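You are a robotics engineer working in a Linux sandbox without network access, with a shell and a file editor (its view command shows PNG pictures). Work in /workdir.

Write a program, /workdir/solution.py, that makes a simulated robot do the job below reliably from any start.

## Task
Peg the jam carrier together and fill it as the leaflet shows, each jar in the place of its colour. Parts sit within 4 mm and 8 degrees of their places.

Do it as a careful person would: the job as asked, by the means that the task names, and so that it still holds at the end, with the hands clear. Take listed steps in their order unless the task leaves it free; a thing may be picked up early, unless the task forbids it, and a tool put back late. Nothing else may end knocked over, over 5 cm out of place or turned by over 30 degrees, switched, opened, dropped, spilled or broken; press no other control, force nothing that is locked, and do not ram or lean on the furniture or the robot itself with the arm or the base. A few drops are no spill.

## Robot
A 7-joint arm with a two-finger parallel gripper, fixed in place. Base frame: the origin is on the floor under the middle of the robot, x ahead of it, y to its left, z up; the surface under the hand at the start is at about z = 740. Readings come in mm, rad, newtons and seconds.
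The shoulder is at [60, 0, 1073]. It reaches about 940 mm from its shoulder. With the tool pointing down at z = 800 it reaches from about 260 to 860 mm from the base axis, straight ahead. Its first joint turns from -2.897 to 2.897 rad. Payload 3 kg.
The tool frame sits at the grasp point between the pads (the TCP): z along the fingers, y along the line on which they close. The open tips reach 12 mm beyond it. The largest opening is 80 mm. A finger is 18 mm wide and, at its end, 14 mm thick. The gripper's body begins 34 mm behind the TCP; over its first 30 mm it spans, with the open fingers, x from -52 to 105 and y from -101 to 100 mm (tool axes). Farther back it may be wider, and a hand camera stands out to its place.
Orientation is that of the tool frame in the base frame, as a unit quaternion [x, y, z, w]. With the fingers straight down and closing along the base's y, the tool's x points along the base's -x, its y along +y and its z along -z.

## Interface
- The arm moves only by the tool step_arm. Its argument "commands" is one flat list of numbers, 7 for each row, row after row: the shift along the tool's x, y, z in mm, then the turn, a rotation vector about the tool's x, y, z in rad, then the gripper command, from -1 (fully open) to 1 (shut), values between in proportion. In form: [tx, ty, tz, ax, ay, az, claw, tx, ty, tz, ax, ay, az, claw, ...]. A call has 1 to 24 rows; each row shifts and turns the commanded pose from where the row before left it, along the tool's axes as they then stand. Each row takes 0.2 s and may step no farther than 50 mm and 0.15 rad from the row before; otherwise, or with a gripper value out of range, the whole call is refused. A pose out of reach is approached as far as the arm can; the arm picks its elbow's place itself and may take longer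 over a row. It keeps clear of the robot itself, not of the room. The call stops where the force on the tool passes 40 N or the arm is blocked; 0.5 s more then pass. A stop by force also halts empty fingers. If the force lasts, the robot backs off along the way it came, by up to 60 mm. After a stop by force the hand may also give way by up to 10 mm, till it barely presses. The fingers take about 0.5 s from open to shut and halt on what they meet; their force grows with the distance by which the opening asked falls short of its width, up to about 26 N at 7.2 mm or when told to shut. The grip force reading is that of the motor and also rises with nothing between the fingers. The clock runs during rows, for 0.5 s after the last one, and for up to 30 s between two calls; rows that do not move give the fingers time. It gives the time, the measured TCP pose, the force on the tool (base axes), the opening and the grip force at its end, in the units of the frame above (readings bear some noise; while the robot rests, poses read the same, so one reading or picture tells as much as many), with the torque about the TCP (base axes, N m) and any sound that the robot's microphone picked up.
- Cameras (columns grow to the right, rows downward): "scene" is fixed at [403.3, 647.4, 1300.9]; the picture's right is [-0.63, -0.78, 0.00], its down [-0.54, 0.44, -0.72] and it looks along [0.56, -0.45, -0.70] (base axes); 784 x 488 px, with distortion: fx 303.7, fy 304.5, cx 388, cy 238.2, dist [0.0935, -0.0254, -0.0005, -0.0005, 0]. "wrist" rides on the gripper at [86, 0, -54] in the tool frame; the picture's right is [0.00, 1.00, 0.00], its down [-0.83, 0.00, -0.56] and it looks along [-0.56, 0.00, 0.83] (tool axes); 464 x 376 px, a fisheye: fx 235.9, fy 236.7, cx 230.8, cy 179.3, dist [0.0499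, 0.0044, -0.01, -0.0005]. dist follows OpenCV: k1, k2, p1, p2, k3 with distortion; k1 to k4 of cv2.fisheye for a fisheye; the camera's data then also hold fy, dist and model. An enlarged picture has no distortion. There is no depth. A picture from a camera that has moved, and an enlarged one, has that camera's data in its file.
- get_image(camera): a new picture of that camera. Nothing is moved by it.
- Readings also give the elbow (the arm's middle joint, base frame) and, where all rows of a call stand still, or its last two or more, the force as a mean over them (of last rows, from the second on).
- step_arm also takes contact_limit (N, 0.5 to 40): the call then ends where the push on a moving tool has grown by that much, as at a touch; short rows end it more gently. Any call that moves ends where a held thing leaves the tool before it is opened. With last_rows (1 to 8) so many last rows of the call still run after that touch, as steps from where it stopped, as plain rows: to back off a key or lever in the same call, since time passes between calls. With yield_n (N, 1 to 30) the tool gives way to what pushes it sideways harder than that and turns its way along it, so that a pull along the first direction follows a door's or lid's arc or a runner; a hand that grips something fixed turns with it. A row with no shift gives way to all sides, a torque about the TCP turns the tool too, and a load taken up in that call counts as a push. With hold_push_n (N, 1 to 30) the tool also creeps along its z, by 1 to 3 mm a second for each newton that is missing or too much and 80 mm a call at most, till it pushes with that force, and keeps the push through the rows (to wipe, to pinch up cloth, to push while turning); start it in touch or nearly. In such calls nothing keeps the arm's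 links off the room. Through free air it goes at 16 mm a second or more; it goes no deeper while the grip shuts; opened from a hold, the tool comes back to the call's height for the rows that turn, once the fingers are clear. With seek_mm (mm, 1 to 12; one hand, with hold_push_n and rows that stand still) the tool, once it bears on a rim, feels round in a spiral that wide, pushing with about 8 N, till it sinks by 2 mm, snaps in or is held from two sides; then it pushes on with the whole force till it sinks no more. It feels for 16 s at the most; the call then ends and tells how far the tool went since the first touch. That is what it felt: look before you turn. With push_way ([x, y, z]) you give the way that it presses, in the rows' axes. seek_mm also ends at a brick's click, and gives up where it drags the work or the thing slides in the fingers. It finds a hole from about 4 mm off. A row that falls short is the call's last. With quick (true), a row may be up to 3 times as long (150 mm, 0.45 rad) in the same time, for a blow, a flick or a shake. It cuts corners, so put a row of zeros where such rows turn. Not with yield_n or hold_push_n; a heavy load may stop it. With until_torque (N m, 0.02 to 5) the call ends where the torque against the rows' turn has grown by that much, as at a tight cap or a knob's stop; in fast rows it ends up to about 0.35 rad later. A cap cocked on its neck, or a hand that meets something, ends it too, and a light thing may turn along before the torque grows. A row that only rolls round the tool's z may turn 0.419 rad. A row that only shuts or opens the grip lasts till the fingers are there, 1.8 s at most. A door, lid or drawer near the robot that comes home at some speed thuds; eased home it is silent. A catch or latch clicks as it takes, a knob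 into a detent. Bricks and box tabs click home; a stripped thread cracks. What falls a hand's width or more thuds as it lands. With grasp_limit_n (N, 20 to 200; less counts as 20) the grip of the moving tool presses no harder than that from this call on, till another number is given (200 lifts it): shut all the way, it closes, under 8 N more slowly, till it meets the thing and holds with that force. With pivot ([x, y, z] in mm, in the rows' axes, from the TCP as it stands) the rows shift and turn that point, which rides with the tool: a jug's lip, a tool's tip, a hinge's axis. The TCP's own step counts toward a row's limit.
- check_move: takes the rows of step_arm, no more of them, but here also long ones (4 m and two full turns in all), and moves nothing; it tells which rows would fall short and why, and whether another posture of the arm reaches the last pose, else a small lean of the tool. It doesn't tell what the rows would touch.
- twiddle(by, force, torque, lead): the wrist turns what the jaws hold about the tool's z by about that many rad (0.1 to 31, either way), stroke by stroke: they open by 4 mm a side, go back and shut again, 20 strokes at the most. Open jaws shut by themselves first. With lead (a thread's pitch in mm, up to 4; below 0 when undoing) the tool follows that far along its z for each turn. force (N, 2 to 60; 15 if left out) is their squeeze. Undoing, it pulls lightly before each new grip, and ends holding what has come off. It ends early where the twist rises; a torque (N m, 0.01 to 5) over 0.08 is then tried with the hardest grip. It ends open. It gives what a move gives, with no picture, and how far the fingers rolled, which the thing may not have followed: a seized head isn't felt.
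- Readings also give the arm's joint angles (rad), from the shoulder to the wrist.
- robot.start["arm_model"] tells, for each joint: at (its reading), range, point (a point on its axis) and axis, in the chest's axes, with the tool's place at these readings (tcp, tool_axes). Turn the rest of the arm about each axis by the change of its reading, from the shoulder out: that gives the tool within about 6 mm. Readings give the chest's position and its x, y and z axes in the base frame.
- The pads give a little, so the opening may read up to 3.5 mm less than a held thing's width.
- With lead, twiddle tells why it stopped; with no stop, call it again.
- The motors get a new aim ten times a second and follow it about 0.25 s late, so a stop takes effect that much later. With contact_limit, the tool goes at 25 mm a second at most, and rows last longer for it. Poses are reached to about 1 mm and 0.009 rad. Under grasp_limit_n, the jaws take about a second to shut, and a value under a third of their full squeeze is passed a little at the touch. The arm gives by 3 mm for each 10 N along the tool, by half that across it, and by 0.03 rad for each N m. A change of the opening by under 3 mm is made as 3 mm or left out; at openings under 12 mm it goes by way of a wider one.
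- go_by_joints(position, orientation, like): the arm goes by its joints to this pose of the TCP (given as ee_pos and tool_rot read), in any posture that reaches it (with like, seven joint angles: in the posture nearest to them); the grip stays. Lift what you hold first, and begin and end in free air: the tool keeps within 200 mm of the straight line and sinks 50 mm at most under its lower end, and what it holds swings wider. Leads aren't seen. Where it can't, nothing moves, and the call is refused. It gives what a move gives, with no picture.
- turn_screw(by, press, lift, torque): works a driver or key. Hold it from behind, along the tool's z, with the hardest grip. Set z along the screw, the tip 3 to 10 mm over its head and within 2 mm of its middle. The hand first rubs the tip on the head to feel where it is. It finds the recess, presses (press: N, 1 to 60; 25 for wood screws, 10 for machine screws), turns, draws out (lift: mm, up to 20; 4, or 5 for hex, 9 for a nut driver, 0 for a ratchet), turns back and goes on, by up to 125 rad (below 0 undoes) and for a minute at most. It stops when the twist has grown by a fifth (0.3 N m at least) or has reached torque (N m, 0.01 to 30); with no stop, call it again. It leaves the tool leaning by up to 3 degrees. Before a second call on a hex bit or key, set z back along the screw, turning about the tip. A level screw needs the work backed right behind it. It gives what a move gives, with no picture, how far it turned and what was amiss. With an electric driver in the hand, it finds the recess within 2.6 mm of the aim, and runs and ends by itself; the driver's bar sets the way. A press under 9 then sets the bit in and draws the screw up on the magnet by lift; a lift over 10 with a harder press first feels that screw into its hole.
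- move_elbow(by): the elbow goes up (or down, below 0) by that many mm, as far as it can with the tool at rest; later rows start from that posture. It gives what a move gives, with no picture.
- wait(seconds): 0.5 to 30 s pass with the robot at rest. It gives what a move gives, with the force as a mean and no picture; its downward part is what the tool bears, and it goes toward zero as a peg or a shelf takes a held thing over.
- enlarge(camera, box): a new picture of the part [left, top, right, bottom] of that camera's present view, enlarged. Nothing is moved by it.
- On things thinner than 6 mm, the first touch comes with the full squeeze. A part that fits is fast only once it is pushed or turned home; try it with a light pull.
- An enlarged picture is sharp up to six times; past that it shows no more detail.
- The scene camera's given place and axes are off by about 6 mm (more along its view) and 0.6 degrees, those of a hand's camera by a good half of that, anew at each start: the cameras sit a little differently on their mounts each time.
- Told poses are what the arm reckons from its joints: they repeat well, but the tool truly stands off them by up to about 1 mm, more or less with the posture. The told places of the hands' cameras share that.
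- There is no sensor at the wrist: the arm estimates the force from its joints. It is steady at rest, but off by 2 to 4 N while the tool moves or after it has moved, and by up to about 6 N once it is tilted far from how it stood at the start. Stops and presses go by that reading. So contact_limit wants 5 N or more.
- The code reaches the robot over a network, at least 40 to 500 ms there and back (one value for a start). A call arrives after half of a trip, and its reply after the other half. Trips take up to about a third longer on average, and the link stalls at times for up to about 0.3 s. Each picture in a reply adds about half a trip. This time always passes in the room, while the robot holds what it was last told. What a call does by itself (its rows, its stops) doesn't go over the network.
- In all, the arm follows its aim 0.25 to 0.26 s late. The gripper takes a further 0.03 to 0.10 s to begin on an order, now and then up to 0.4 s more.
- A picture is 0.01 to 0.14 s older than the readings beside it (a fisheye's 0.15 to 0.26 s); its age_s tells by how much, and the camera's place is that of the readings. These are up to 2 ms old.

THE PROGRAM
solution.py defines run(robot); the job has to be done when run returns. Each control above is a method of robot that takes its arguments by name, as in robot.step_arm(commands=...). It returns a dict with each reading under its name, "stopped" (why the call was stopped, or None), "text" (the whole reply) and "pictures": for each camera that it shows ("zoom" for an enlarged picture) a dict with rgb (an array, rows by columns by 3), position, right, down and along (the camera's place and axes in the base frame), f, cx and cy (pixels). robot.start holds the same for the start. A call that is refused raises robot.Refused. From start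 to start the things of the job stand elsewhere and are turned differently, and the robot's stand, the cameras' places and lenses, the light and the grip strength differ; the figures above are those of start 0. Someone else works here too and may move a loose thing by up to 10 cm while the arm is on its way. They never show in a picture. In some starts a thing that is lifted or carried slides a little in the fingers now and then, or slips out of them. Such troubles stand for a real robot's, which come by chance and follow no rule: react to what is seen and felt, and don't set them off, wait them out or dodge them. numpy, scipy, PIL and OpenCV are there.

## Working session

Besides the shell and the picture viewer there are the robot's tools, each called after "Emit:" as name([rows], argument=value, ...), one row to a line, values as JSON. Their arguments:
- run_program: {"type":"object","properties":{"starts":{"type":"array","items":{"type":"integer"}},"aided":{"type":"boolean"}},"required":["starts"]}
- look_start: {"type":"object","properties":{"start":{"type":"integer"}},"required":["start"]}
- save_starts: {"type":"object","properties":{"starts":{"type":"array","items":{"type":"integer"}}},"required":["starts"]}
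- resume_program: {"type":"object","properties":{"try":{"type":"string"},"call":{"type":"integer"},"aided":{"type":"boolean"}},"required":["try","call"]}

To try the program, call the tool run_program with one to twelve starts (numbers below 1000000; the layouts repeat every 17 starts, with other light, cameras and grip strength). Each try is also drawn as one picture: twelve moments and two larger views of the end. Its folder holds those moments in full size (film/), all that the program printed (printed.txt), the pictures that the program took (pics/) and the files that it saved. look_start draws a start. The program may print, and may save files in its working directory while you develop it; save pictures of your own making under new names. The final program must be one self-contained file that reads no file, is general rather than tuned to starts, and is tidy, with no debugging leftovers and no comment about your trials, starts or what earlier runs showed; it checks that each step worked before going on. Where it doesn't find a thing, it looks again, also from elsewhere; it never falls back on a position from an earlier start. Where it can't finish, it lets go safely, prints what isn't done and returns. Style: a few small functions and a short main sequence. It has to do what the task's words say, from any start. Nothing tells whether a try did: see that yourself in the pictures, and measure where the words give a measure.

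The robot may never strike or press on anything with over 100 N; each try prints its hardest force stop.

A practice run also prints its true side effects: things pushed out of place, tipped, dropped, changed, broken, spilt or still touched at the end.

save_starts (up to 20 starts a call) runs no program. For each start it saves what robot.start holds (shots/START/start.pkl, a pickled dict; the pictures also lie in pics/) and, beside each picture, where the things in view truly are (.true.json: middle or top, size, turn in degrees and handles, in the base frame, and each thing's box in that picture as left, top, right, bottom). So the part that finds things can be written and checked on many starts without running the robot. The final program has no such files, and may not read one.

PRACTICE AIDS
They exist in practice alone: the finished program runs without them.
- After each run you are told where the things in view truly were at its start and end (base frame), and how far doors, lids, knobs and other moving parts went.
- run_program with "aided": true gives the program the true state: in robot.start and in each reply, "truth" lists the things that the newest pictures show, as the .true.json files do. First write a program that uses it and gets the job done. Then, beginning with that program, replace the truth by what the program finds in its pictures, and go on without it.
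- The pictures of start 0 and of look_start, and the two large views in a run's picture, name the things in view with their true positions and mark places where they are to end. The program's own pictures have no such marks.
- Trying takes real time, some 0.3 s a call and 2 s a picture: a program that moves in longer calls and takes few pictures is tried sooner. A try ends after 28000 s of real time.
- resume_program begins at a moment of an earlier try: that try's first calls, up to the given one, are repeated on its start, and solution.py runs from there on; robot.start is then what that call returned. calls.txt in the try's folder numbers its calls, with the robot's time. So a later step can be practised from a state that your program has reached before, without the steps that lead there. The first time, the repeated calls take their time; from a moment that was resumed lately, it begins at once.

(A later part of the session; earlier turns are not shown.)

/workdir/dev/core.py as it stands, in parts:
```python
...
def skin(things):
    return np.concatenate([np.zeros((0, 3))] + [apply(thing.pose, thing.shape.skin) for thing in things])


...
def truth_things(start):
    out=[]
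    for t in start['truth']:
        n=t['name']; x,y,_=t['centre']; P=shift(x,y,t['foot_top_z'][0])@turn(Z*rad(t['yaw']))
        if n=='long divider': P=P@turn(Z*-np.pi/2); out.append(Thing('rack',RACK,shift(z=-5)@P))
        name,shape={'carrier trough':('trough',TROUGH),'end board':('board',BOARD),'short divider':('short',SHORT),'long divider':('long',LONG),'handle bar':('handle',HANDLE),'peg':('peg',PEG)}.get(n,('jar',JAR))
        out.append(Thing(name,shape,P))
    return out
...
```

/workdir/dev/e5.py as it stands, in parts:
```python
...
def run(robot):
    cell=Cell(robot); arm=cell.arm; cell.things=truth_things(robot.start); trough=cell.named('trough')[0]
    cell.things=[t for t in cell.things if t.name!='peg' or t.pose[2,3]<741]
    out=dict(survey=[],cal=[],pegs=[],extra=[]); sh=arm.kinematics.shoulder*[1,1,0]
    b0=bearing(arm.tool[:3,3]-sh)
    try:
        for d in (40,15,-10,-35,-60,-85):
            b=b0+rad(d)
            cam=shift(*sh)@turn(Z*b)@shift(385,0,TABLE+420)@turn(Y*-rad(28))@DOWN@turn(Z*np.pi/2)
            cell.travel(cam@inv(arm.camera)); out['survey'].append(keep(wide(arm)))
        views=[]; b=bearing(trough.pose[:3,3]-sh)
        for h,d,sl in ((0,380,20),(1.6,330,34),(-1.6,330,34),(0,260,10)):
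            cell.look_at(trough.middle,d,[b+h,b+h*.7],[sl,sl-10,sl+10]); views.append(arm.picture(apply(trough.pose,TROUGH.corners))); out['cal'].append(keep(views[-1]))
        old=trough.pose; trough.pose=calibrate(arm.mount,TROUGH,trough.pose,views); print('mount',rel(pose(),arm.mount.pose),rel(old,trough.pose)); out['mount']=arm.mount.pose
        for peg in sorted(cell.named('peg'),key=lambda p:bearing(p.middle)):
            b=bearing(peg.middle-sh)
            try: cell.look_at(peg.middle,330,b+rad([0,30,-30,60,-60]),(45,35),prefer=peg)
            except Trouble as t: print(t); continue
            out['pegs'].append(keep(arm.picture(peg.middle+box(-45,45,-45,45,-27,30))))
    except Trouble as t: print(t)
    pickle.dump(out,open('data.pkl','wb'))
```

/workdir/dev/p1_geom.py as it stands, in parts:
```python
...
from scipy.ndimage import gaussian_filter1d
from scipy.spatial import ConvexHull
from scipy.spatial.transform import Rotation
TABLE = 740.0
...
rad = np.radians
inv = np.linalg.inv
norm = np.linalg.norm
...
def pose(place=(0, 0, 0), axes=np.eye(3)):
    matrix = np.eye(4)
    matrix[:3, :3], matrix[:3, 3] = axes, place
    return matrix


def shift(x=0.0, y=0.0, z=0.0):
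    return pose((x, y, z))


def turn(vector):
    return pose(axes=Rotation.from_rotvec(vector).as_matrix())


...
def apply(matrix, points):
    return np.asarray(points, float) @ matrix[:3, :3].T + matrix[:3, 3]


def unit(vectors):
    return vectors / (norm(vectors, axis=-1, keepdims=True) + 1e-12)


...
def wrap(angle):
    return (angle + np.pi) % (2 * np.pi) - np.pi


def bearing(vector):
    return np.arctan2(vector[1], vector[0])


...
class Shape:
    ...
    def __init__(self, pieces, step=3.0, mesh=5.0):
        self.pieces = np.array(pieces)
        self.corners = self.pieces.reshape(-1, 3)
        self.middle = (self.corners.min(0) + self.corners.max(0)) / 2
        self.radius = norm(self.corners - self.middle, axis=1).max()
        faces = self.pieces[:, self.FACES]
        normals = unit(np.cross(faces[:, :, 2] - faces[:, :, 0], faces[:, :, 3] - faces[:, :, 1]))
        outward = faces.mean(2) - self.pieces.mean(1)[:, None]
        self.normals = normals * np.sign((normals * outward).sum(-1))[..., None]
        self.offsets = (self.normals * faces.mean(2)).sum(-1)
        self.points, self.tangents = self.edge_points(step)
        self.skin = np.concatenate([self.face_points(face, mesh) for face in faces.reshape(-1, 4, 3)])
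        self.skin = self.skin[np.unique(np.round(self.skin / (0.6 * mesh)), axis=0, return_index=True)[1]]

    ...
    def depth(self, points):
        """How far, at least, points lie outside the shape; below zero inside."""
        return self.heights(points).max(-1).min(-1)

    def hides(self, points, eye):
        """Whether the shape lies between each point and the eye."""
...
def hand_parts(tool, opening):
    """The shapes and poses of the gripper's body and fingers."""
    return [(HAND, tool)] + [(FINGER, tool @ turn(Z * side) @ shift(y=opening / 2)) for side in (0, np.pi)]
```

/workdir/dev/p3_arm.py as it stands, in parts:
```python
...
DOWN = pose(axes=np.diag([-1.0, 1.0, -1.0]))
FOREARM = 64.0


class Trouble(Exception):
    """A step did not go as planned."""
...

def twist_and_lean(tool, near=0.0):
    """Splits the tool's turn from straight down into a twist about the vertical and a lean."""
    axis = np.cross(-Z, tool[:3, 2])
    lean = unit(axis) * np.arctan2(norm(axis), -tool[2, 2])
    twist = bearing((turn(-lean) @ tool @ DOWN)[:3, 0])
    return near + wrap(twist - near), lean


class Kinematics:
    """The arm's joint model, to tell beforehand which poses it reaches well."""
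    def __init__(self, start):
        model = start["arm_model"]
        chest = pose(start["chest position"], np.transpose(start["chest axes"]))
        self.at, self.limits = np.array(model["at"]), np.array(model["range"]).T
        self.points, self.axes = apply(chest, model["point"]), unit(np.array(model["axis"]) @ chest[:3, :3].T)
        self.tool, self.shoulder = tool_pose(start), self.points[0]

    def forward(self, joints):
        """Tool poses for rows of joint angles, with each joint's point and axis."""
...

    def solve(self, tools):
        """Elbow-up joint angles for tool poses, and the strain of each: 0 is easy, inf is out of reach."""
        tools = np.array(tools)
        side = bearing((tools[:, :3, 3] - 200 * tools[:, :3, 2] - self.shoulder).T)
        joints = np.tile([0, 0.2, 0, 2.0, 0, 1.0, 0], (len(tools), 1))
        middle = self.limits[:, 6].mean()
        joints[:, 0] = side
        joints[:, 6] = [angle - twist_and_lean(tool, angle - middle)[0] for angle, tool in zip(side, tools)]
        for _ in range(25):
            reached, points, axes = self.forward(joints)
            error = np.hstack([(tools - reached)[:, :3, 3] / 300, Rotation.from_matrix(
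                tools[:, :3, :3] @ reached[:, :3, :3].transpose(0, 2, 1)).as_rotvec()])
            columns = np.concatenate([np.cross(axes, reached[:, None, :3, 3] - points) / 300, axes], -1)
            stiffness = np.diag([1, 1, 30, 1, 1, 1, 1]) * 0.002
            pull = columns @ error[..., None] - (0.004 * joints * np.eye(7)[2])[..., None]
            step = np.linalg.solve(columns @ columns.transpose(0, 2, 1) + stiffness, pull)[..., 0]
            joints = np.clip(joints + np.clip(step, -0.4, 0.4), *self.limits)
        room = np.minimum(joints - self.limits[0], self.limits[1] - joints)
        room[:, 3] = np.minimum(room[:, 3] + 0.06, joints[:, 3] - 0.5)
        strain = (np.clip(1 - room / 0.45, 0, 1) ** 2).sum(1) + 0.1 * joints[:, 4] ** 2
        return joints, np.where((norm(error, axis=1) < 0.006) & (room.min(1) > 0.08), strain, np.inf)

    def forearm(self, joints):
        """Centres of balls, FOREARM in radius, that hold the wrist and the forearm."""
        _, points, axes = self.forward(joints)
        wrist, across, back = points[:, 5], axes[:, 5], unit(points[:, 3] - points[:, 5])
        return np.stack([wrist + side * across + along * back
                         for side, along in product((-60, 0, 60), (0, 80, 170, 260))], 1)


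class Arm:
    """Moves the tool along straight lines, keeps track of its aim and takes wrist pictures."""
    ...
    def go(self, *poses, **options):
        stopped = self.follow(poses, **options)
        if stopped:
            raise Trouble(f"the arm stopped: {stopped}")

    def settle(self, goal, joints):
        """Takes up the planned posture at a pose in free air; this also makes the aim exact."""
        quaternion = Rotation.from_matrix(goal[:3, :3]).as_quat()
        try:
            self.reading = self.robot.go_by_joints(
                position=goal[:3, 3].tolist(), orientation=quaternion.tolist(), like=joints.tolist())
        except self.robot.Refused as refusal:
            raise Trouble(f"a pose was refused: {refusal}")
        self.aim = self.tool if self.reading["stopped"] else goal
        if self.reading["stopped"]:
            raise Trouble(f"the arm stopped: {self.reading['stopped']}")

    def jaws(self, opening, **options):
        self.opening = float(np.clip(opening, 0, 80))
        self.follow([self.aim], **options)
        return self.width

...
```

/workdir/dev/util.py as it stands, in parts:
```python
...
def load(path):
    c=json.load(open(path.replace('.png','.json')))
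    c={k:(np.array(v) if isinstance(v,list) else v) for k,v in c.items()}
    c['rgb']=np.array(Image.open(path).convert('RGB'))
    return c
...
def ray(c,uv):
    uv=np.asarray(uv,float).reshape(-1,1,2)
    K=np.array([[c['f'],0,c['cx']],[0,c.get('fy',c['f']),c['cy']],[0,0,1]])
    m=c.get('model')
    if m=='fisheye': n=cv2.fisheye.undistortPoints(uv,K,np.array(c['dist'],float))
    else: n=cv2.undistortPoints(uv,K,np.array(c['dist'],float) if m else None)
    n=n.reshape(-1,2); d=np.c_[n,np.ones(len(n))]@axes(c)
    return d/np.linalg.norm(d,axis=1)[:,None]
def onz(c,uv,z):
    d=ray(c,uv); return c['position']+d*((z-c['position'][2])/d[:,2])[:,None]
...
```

```bash
cd /workdir/dev; grep == ../layouts.txt | cut -c1-110; cat ../runs/015_start7/calls.txt; python - <<'E'
import pickle,numpy as np
for i in range(17):
    st=pickle.load(open(f'../shots/{i}/start.pkl','rb')); print(i,st['joint angles'],st['elbow'])
print(st.keys()); print(st['arm_model'])
E
```

```text
== 0 [405.4, 241.2, 1063.5] [0.001, 1.0, 0.0, 0.0] [ 403.3  647.4 1300.9] [ 0.5585 -0.449  -0.6975] 303.7 235.
== 1 [283.7, 361.8, 1029.4] [0.0, 1.0, 0.0, 0.0] [ 222.7  647.6 1300.4] [ 0.4616 -0.4036 -0.79  ] 345.9 235.9 
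== 2 [233.0, 368.6, 1077.6] [-0.001, 1.0, 0.0, 0.0] [ 399.6  648.5 1459.4] [-0.0664 -0.2508 -0.9658] 304.3 235
== 3 [423.6, 237.0, 1080.9] [0.001, 1.0, 0.001, 0.0] [ 219.5  647.5 1459.7] [-0.0786 -0.4199 -0.9042] 320.9 23
== 4 [437.6, 208.7, 1069.1] [-0.001, 1.0, 0.0, 0.0] [  53.2  647.6 1300.7] [ 0.5392 -0.4223 -0.7287] 306.9 235
== 5 [376.2, 273.7, 1024.7] [0.0, 1.0, 0.0, 0.0] [ 400.4  647.9 1459.6] [ 0.0635 -0.3495 -0.9348] 368.5 235.9 
== 6 [337.1, 349.0, 1094.0] [0.0, 1.0, 0.0, 0.0] [ 399.7  499.  1299.2] [-0.0426 -0.1676 -0.9849] 257.1 235.9 
== 7 [12.1, 386.8, 999.5] [0.0, 1.0, 0.0, 0.0] [  51.   647.8 1459.7] [ 0.1792 -0.3731 -0.9103] 330.4 235.9 [0
== 8 [363.6, 425.5, 1071.5] [0.001, 1.0, 0.0, 0.0] [ 221.4 -495.2 1462. ] [ 0.2448  0.8227 -0.513 ] 394.0 235.
== 9 [459.1, 157.0, 1040.1] [-0.001, 1.0, 0.0, 0.0] [ 222.2  648.  1300. ] [ 0.3698 -0.3434 -0.8633] 257.1 235
== 10 [417.0, 165.7, 1066.9] [-0.001, 1.0, 0.0, 0.0] [ 221.3  648.  1459.7] [ 0.2221 -0.3477 -0.9109] 289.1 23
== 11 [362.4, 427.0, 1028.2] [-0.001, 1.0, 0.0, 0.0] [ 400.   649.  1459.2] [-0.0086 -0.1689 -0.9856] 280.6 23
== 12 [153.0, 474.1, 996.0] [0.0, 1.0, 0.0, 0.0] [ 399.3  648.6 1459.4] [-0.1279 -0.2421 -0.9618] 295.6 235.9 
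== 13 [434.8, 215.0, 1040.7] [0.001, 1.0, 0.0, 0.0] [ 402.4 -647.  1460.6] [ 0.4089  0.5172 -0.7519] 370.6 235
== 14 [420.2, 147.4, 1023.6] [0.0, 1.0, 0.0, 0.0] [ 223.5  648.6 1460.5] [ 0.5936 -0.2341 -0.77  ] 257.1 235.9
== 15 [135.6, 397.0, 1053.9] [0.0, 1.0, 0.0, 0.0] [ 220.5  647.4 1299.8] [ 0.0854 -0.4406 -0.8936] 314.8 235.9
== 16 [469.0, -101.3, 1054.9] [-0.001, 1.0, 0.0, 0.0] [  53.5  498.7 1460.5] [ 0.589  -0.2371 -0.7725] 361.5 2
1 4.7 s step_arm
0 [0.6, -0.374, 0.009, 2.484, 0.003, 1.031, 0.609] [28.0, -21.0, 1396.8]
1 [1.014, -0.318, 0.002, 2.525, 0.0, 0.934, 1.016] [49.0, -17.1, 1399.1]
2 [1.115, -0.433, 0.016, 2.499, 0.009, 1.075, 1.124] [33.1, -50.8, 1394.0]
3 [0.567, -0.351, 0.01, 2.417, 0.005, 1.075, 0.576] [33.1, -15.9, 1397.9]
4 [0.489, -0.346, 0.016, 2.443, 0.005, 1.044, 0.499] [32.9, -12.9, 1397.9]
5 [0.82, -0.335, -0.106, 2.553, -0.044, 0.922, 0.747] [48.2, -25.0, 1397.9]
6 [0.892, -0.326, 0.007, 2.36, 0.002, 1.108, 0.897] [44.9, -17.0, 1399.1]
7 [1.173, -0.44, 0.531, 2.665, 0.283, 0.881, 1.477] [-6.0, -48.9, 1389.0]
8 [0.941, -0.072, 0.01, 2.154, 0.002, 1.059, 0.951] [94.1, 48.9, 1393.9]
9 [0.353, -0.321, 0.023, 2.499, 0.009, 0.963, 0.367] [39.1, -6.0, 1398.6]
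10 [0.398, -0.468, 0.033, 2.557, 0.017, 1.054, 0.419] [-5.1, -23.8, 1392.0]
11 [0.948, -0.024, 0.009, 2.215, 0.0, 0.951, 0.953] [103.1, 61.1, 1390.9]
12 [1.356, -0.093, 0.019, 2.388, 0.002, 0.848, 1.374] [70.1, 51.9, 1394.9]
13 [0.496, -0.311, 0.024, 2.489, 0.01, 0.963, 0.515] [42.8, -7.1, 1399.0]
14 [0.354, -0.428, 0.035, 2.641, 0.017, 0.929, 0.375] [7.0, -17.0, 1395.0]
15 [1.353, -0.417, 0.03, 2.55, 0.014, 1.009, 1.37] [46.1, -51.0, 1395.0]
16 [-0.22, -0.365, -0.021, 2.499, -0.01, 1.005, -0.236] [24.9, 6.0, 1397.9]
dict_keys(['stopped', 'text', 'clock', 'ee_pos', 'tool_rot', 'wrist_force', 'torque', 'grip_width', 'finger_force', 'joint angles', 'elbow', 'chest position', 'chest axes', 'pictures', 'arm_model'])
{'at': [-0.21991, -0.3646, -0.02112, 2.49966, -0.0096, 1.00566, -0.23562], 'range': [[-2.86234, 2.86234], [-1.72788, 1.72788], [-2.86234, 2.86234], [0.10472, 3.03687], [-2.86234, 2.86234], [-0.57596, 3.12414], [-3.64774, 2.07694]], 'point': [[60.0, 0.0, 0.0], [60.0, 0.0, 0.0], [-50.0, 24.6, 295.2], [24.9, 6.1, 324.6], [383.1, -80.4, 188.9], [383.1, -80.4, 188.9], [468.8, -101.0, 82.0]], 'axis': [[0.0, 0.0, 1.0], [0.2182, 0.9759, 0.0], [-0.348, 0.0778, 0.9343], [0.2374, 0.9714, 0.0075], [0.8217, -0.1966, -0.5349], [0.2324, 0.9726, -0.0006], [0.0006, -0.0008, -1.0]], 'slides': [False, False, False, False, False, False, False], 'tcp': [468.9, -101.0, -18.0], 'tool_axes': [[-1.0, -0.001, -0.0006], [-0.001, 1.0, -0.0008], [0.0006, -0.0008, -1.0]]}
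```

View /workdir/runs/015_start7/film.png

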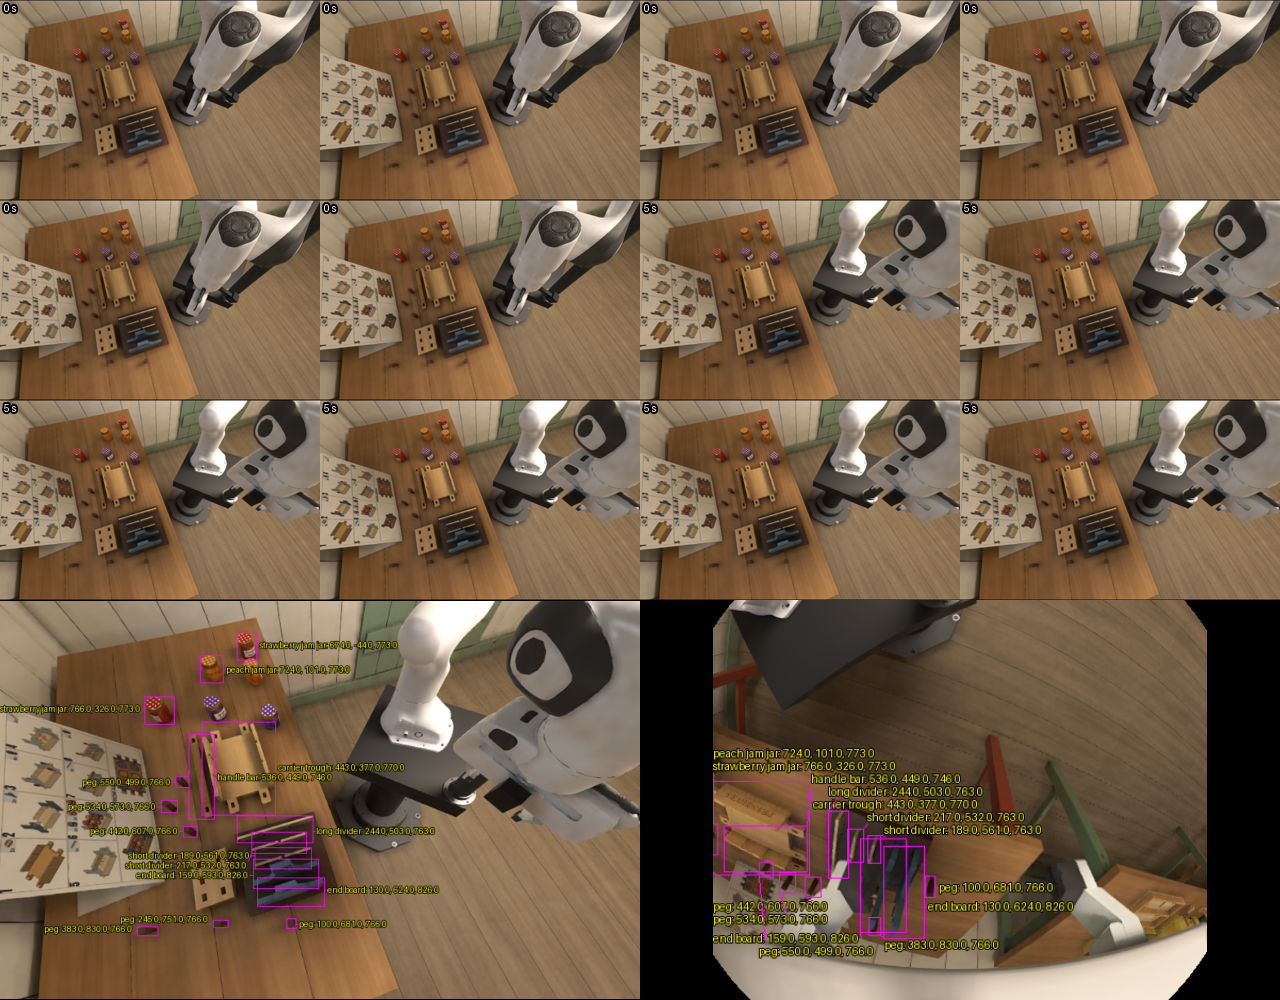

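```bash
cd /workdir/dev; python - <<'E'
from util import *
for i,uv in ((3,[(497,172),(575,1)]),(5,[((1812-1254)/.8,(548-390)/.8),((1880-1254)/.8,(490-390)/.8)]),(2,[((1692-1254)/.8,68/.8),((1735-1254)/.8,0)]),(10,[((1128-627)/.8,238/.8),((1250-627)/.8,198/.8)])):
    c=load(f'../shots/{i}/pics/000_scene.png'); p=onz(c,uv[0],740)[0]; d=ray(c,uv[1])[0]; t=np.linalg.norm((p-c['position'])[:2])/np.linalg.norm(d[:2]); print(i,p,c['position']+d*t)
# blue finder
import sys
for i in range(17):
    st=pickle.load(open(f'../shots/{i}/start.pkl','rb')); tr=json.load(open(f'../shots/{i}/pics/000_scene.true.json'))['things']
    b=np.mean([t['centre'] for t in tr if t['name']=='end board'],0); o=[]
    for cam in ('scene','wrist'):
        c=st['pictures'][cam]; hsv=cv2.cvtColor(cv2.GaussianBlur(c['rgb'],(0,0),1),cv2.COLOR_RGB2HSV)
        m=(abs(hsv[...,0].astype(int)-100)<15)&(hsv[...,1]>50)&(hsv[...,2]>25)
        uv=np.argwhere(m)[:,::-1]
        if len(uv)<5: o.append(None); continue
        P=onz(c,uv,820); r=np.hypot(P[:,0]-60,P[:,1]); k=(r>250)&(r<950)
        o.append((len(uv),k.sum(),np.round(np.median(P[k],0)-b)[:2]))
    print(i,np.round(np.degrees(np.arctan2(b[1],b[0]-60))),o)
print({k:v for k,v in c.items() if k!='rgb'})
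E
```

```text
3 [-169.45775797  173.29682845  740.        ] [-159.25705086  165.1102387  1147.5713851 ]
5 [-166.16927256  175.78685333  740.        ] [-146.08384401  152.6758365   937.95306612]
2 [-176.7434454   158.57144849  740.        ] [-171.90429459  152.935076    956.94825996]
10 [-167.61291856  197.51302189  740.        ] [-163.67996338  194.14737693 1039.17941005]
0 47.0 [(2379, np.int64(2379), array([  3., -10.])), (3977, np.int64(3977), array([ -9., -12.]))]
1 64.0 [(2497, np.int64(2497), array([ 11., -18.])), (1978, np.int64(1978), array([1., 3.]))]
2 78.0 [(453, np.int64(453), array([11., 10.])), (3444, np.int64(3444), array([-9., 11.]))]
3 102.0 [(2675, np.int64(2662), array([1., 5.])), None]
4 73.0 [(4790, np.int64(4777), array([-3., -7.])), (776, np.int64(776), array([ 56., -12.]))]
5 68.0 [(1840, np.int64(1804), array([10.,  3.])), (6691, np.int64(6691), array([ 8., -2.]))]
6 79.0 [(4226, np.int64(4219), array([ 0., 14.])), (2823, np.int64(2823), array([12.,  7.]))]
7 82.0 [(992, np.int64(992), array([18., -7.])), (890, np.int64(890), array([-33., -34.]))]
8 76.0 [(1376, np.int64(1376), array([  7., -11.])), (557, np.int64(557), array([50., 19.]))]
9 82.0 [(849, np.int64(849), array([30., 19.])), None]
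10 89.0 [(1003, np.int64(1003), array([ 8., 24.])), None]
11 77.0 [(781, np.int64(781), array([3., 6.])), (1305, np.int64(1305), array([46., 12.]))]
12 93.0 [(917, np.int64(917), array([ 7., 17.])), (3798, np.int64(3798), array([-4., 26.]))]
13 30.0 [(2043, np.int64(2043), array([ -0., -11.])), (917, np.int64(917), array([15., 13.]))]
14 76.0 [(1600, np.int64(1600), array([9., 4.])), None]
15 84.0 [(2242, np.int64(2242), array([1., 4.])), (3645, np.int64(3645), array([-10.,  14.]))]
16 62.0 [(1619, np.int64(1619), array([ 17., -17.])), None]
{'position': array([ 382.8, -100.9, 1109.3]), 'right': array([-7.e-04,  1.e+00,  0.e+00]), 'down': array([8.269e-01, 7.000e-04, 5.624e-01]), 'along': array([ 5.624e-01,  3.000e-04, -8.269e-01]), 'f': 235.9, 'cx': 230.8, 'cy': 179.3, 'fy': 236.7, 'dist': array([ 0.0499,  0.0044, -0.01  , -0.0005]), 'model': 'fisheye', 'age_s': 0.228}
```

```bash
cd /workdir/dev; python - <<'E'
s=open('p3_arm.py').read()
s=s.replace('''def twist_and_lean(tool, near=0.0):
    """Splits the tool's turn from straight down into a twist about the vertical and a lean."""
    axis = np.cross(-Z, tool[:3, 2])
    lean = unit(axis) * np.arctan2(norm(axis), -tool[2, 2])
    twist = bearing((turn(-lean) @ tool @ DOWN)[:3, 0])
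    return near + wrap(twist - near), lean


''','')
a=s.index('    def solve'); b=s.index('        for _ in range(25)')
s=s[:a]+'''    def solve(self, tools, like=None):
        """Elbow-up joint angles for tool poses, and the strain of each: 0 is easy, inf is out of reach."""
        tools = np.array(tools)
        joints = np.tile([0, 0.2, 0, 2.0, 0, 1.0, 0] if like is None else like, (len(tools), 1))
        if like is None:
            joints[:, 0] = bearing((tools[:, :3, 3] - 200 * tools[:, :3, 2] - self.shoulder).T)
            twist = np.arctan2(-tools[:, 1, 0] - tools[:, 0, 1], tools[:, 1, 1] - tools[:, 0, 0])
            middle = self.limits[:, 6].mean()
            joints[:, 6] = middle + wrap(joints[:, 0] - twist - middle)
'''+s[b:]
s=s.replace('''        self.points, self.axes =''','''        self.limits[:, 0] = np.clip(self.limits[:, 0], -SWING, SWING)
        self.points, self.axes =''')
s=s.replace("FOREARM = 64.0","FOREARM = 64.0\nSWING = 2.25  # the first joint stays this side of the camera post")
a=s.index('    def settle'); b=s.index('    def jaws')
s=s[:a]+'''    def swing(self, goal, joints):
        """Goes by the joints to a pose in free air, in stages if it is far round."""
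        stages = np.linspace(self.joints, joints, int(abs(joints - self.joints)[:6].max() / 0.9) + 2)[1:]
        for tool, like in zip([*self.kinematics.forward(stages)[0][:-1], goal], stages):
            quaternion = Rotation.from_matrix(tool[:3, :3]).as_quat()
            try:
                self.reading = self.robot.go_by_joints(
                    position=tool[:3, 3].tolist(), orientation=quaternion.tolist(), like=like.tolist())
            except self.robot.Refused as refusal:
                raise Trouble(f"a pose was refused: {refusal}")
            self.aim = self.tool if self.reading["stopped"] else tool
            if self.reading["stopped"]:
                raise Trouble(f"the arm stopped: {self.reading['stopped']}")

'''+s[b:]
open('p3_arm.py','w').write(s)
s=open('p1_geom.py').read()
s=s.replace('''        self.skin = self.skin[np.unique''','''        self.skin = self.skin[self.depth(self.skin) > -1]
        self.skin = self.skin[np.unique''')
open('p1_geom.py','w').write(s)
E
cat > p4_cell.py <<'E'


# ---------------------------------------------------------------- moving among the things

def gaps(shape, places, things, far=30.0):
    """For each pose of the shape and each thing: the distance between them, up to far."""
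    result, backs = np.full((len(places), len(things)), far), inv(places)
    middles, low, high = places[:, :3, :3] @ shape.middle + places[:, :3, 3], *shape.bounds
    for j, thing in enumerate(things):
        points = apply(thing.pose, thing.shape.skin)
        apart = np.maximum(points.min(0) - middles, middles - points.max(0)).max(1)
        for i in np.flatnonzero(apart < shape.radius + far):
            local = apply(backs[i], points)
            near = local[((local > low - far) & (local < high + far)).all(1)]
            if len(near):
                result[i, j] = min(far, shape.depth(near).min())
    return result


def above_table(shape, places):
    return (places[:, 2, :3] @ shape.corners.T).min(1) + places[:, 2, 3] - TABLE


class Cell:
    """The arm together with what is known of the things on the table."""

    def __init__(self, robot):
        self.arm = Arm(robot)
        self.things = []
        self.held = self.grip = None

    def named(self, name):
        return [thing for thing in self.things if thing.name == name]

    def others(self, *leave_out):
        return [thing for thing in self.things if thing not in leave_out and not thing.lost]

    def blockers(self, view, *leave_out):
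        return [(thing.shape, view.tool @ inv(self.grip) if thing is self.held else thing.pose)
                for thing in self.others(*leave_out)]

    def room(self, tools, joints, opening, things):
        """For each tool pose: how far the arm stays from each thing and, last, from the table."""
        parts = [(shape, tools @ place) for shape, place in hand_parts(pose(), opening)]
        if self.held:
            parts.append((self.held.shape, tools @ inv(self.grip)))
        result = np.min([np.column_stack([gaps(*part, things), above_table(*part)]) for part in parts], 0)
        balls = self.arm.kinematics.forearm(joints)
        tops = [apply(thing.pose, thing.shape.corners)[:, 2].max() for thing in things]
        for j, thing in enumerate(things):
            if balls[..., 2].min() < tops[j] + FOREARM + 30:
                reach = KDTree(apply(thing.pose, thing.shape.skin)).query(balls, distance_upper_bound=100)[0]
                result[:, j] = np.minimum(result[:, j], reach.min(1) - FOREARM)
        result[:, -1] = np.minimum(result[:, -1], balls[..., 2].min(1) - FOREARM - TABLE)
        return result

    def travel(self, goal):
        """Goes up, across at the lowest clear height and down to a pose in free air."""
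        arm, solve, things = self.arm, self.arm.kinematics.solve, self.others(self.held)
        levels = min(arm.aim[2, 3], goal[2, 3]) + np.arange(0, 340, 20)
        starts, ends = ([shift(z=max(0, level - tool[2, 3])) @ tool for level in levels] for tool in (arm.aim, goal))
        (firsts, _), (lasts, strain) = solve(starts, arm.joints), solve(ends, solve([goal])[0][0])
        for start, end, first, last in zip(*(np.array(a)[strain < np.inf] for a in (starts, ends, firsts, lasts))):
            sweep = abs(last - first) @ (700, 600, 400, 450, 250, 300, 200)
            joints = np.linspace(first, last, int(sweep / 30) + 2)
            if self.room(arm.kinematics.forward(joints)[0], joints, arm.width, things).min() > min(22, 4 + sweep / 10):
                if start[2, 3] > arm.aim[2, 3]:
                    arm.go(start)
                arm.swing(end, last)
                if end[2, 3] > goal[2, 3]:
                    arm.go(goal)
                return
        raise Trouble("there is no clear way")

    def look_at(self, point, distance, headings=np.arange(12) * np.pi / 6, slants=(34, 20, 48), prefer=None):
        """Brings the camera to face a point from a clear pose that is easy to reach."""
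        arm = self.arm
        cameras = [shift(*point) @ turn(Z * way) @ turn(Y * -rad(slant)) @ DOWN @ turn(Z * np.pi / 2)
                   @ shift(z=-distance) for way, slant in product(headings, slants)]
        tools = np.array(cameras) @ inv(arm.camera)
        joints, costs = arm.kinematics.solve(tools)
        costs += 0.4 * (np.arange(len(tools)) % len(slants)) + 0.15 * norm(joints - arm.joints, axis=1)
        costs[self.room(tools, joints, arm.width, self.others(self.held)).min(1) < 22] = np.inf
        for thing in self.others(self.held, prefer) if prefer else ():
            for k, camera in enumerate(cameras):
                back = inv(thing.pose)
                costs[k] += 3 * thing.shape.hides(apply(back, [point]), apply(back, camera[:3, 3]))[0]
        if costs.min() == np.inf:
            raise Trouble("there is no place to look from")
        self.travel(tools[costs.argmin()])
E
sed -i 's/from scipy.spatial import ConvexHull/from scipy.spatial import ConvexHull, KDTree/; s/        self.middle = (self.corners.min(0) + self.corners.max(0)) \/ 2/        self.bounds = np.array([self.corners.min(0), self.corners.max(0)])\n        self.middle = self.bounds.mean(0)/' p1_geom.py
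python - <<'E'
s=open('e5.py').read()
s=s.replace("b0=bearing(arm.tool[:3,3]-sh)","b0=bearing(cell.named('board')[0].middle-sh); print([(t['name'],t['size']) for t in robot.start['truth']][:0])")
s=s.replace("(40,15,-10,-35,-60,-85)","(10,-14,-38,-62,-86)")
s=s.replace("    except Trouble as t: print(t)\n    pickle","    except Trouble as t: print(t)\n    out['truth']=robot.get_image(camera='wrist')['truth']\n    pickle")
open('e5.py','w').write(s)
E
cat p1_geom.py p2_view.py p3_arm.py p4_cell.py dbg.py > core.py; cat core.py e5.py > ../solution.py; python - <<'E'
from core import *
import json
st=pickle.load(open('../shots/2/start.pkl','rb')); st['truth']=json.load(open('../shots/2/pics/000_scene.true.json'))['things']
class R: pass
r=R(); r.start=st; c=Cell(r); c.things=truth_things(st); a=c.arm
print([(t.name,len(t.shape.skin)) for t in c.things])
tools=np.array([shift(500,100,800)@turn(Z*k)@turn(Y*.3)@DOWN for k in np.arange(12)*.5]); q,s=a.kinematics.solve(tools); print(q,s)
t=time.time(); print(c.room(tools,q,30,c.things).min(1),time.time()-t)
E
```

```text
[('trough', 7152), ('board', 2058), ('short', 666), ('board', 2058), ('short', 666), ('rack', 1196), ('long', 930), ('handle', 1126), ('peg', 276), ('peg', 276), ('peg', 276), ('peg', 276), ('peg', 276), ('peg', 276), ('jar', 890), ('jar', 890), ('jar', 890)]
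[[ 0.21  0.37  0.    2.34  0.09  0.73  0.13]
 [ 0.24  0.37 -0.    2.34 -0.11  0.73 -0.16]
 [ 0.27  0.35 -0.    2.38 -0.33  0.66 -0.45]
 [ 0.26  0.33 -0.    2.44 -0.57  0.54 -0.72]
 [ 0.22  0.31 -0.    2.5  -0.85  0.39 -0.97]
 [ 0.15  0.31 -0.01  2.52 -1.17  0.23 -1.21]
 [ 0.12  0.34 -0.06  2.5  -1.47  0.04 -1.48]
 [ 0.1   0.34  0.03  2.68 -0.32 -0.18 -3.05]
 [ 0.13  0.32  0.21  2.54  1.16  0.08 -3.65]
 [ 0.25  0.31  0.    2.52  1.    0.32  1.08]
 [ 0.2   0.32  0.    2.47  0.7   0.48  0.84]
 [ 0.18  0.34  0.    2.41  0.44  0.61  0.58]] [0.   0.   0.01 0.03 0.07 0.14 0.22 0.03  inf 0.1  0.05 0.02]
[30.   24.84 19.69 16.37 30.   30.   30.   30.   30.   30.   16.45 26.24] 0.009565114974975586
```

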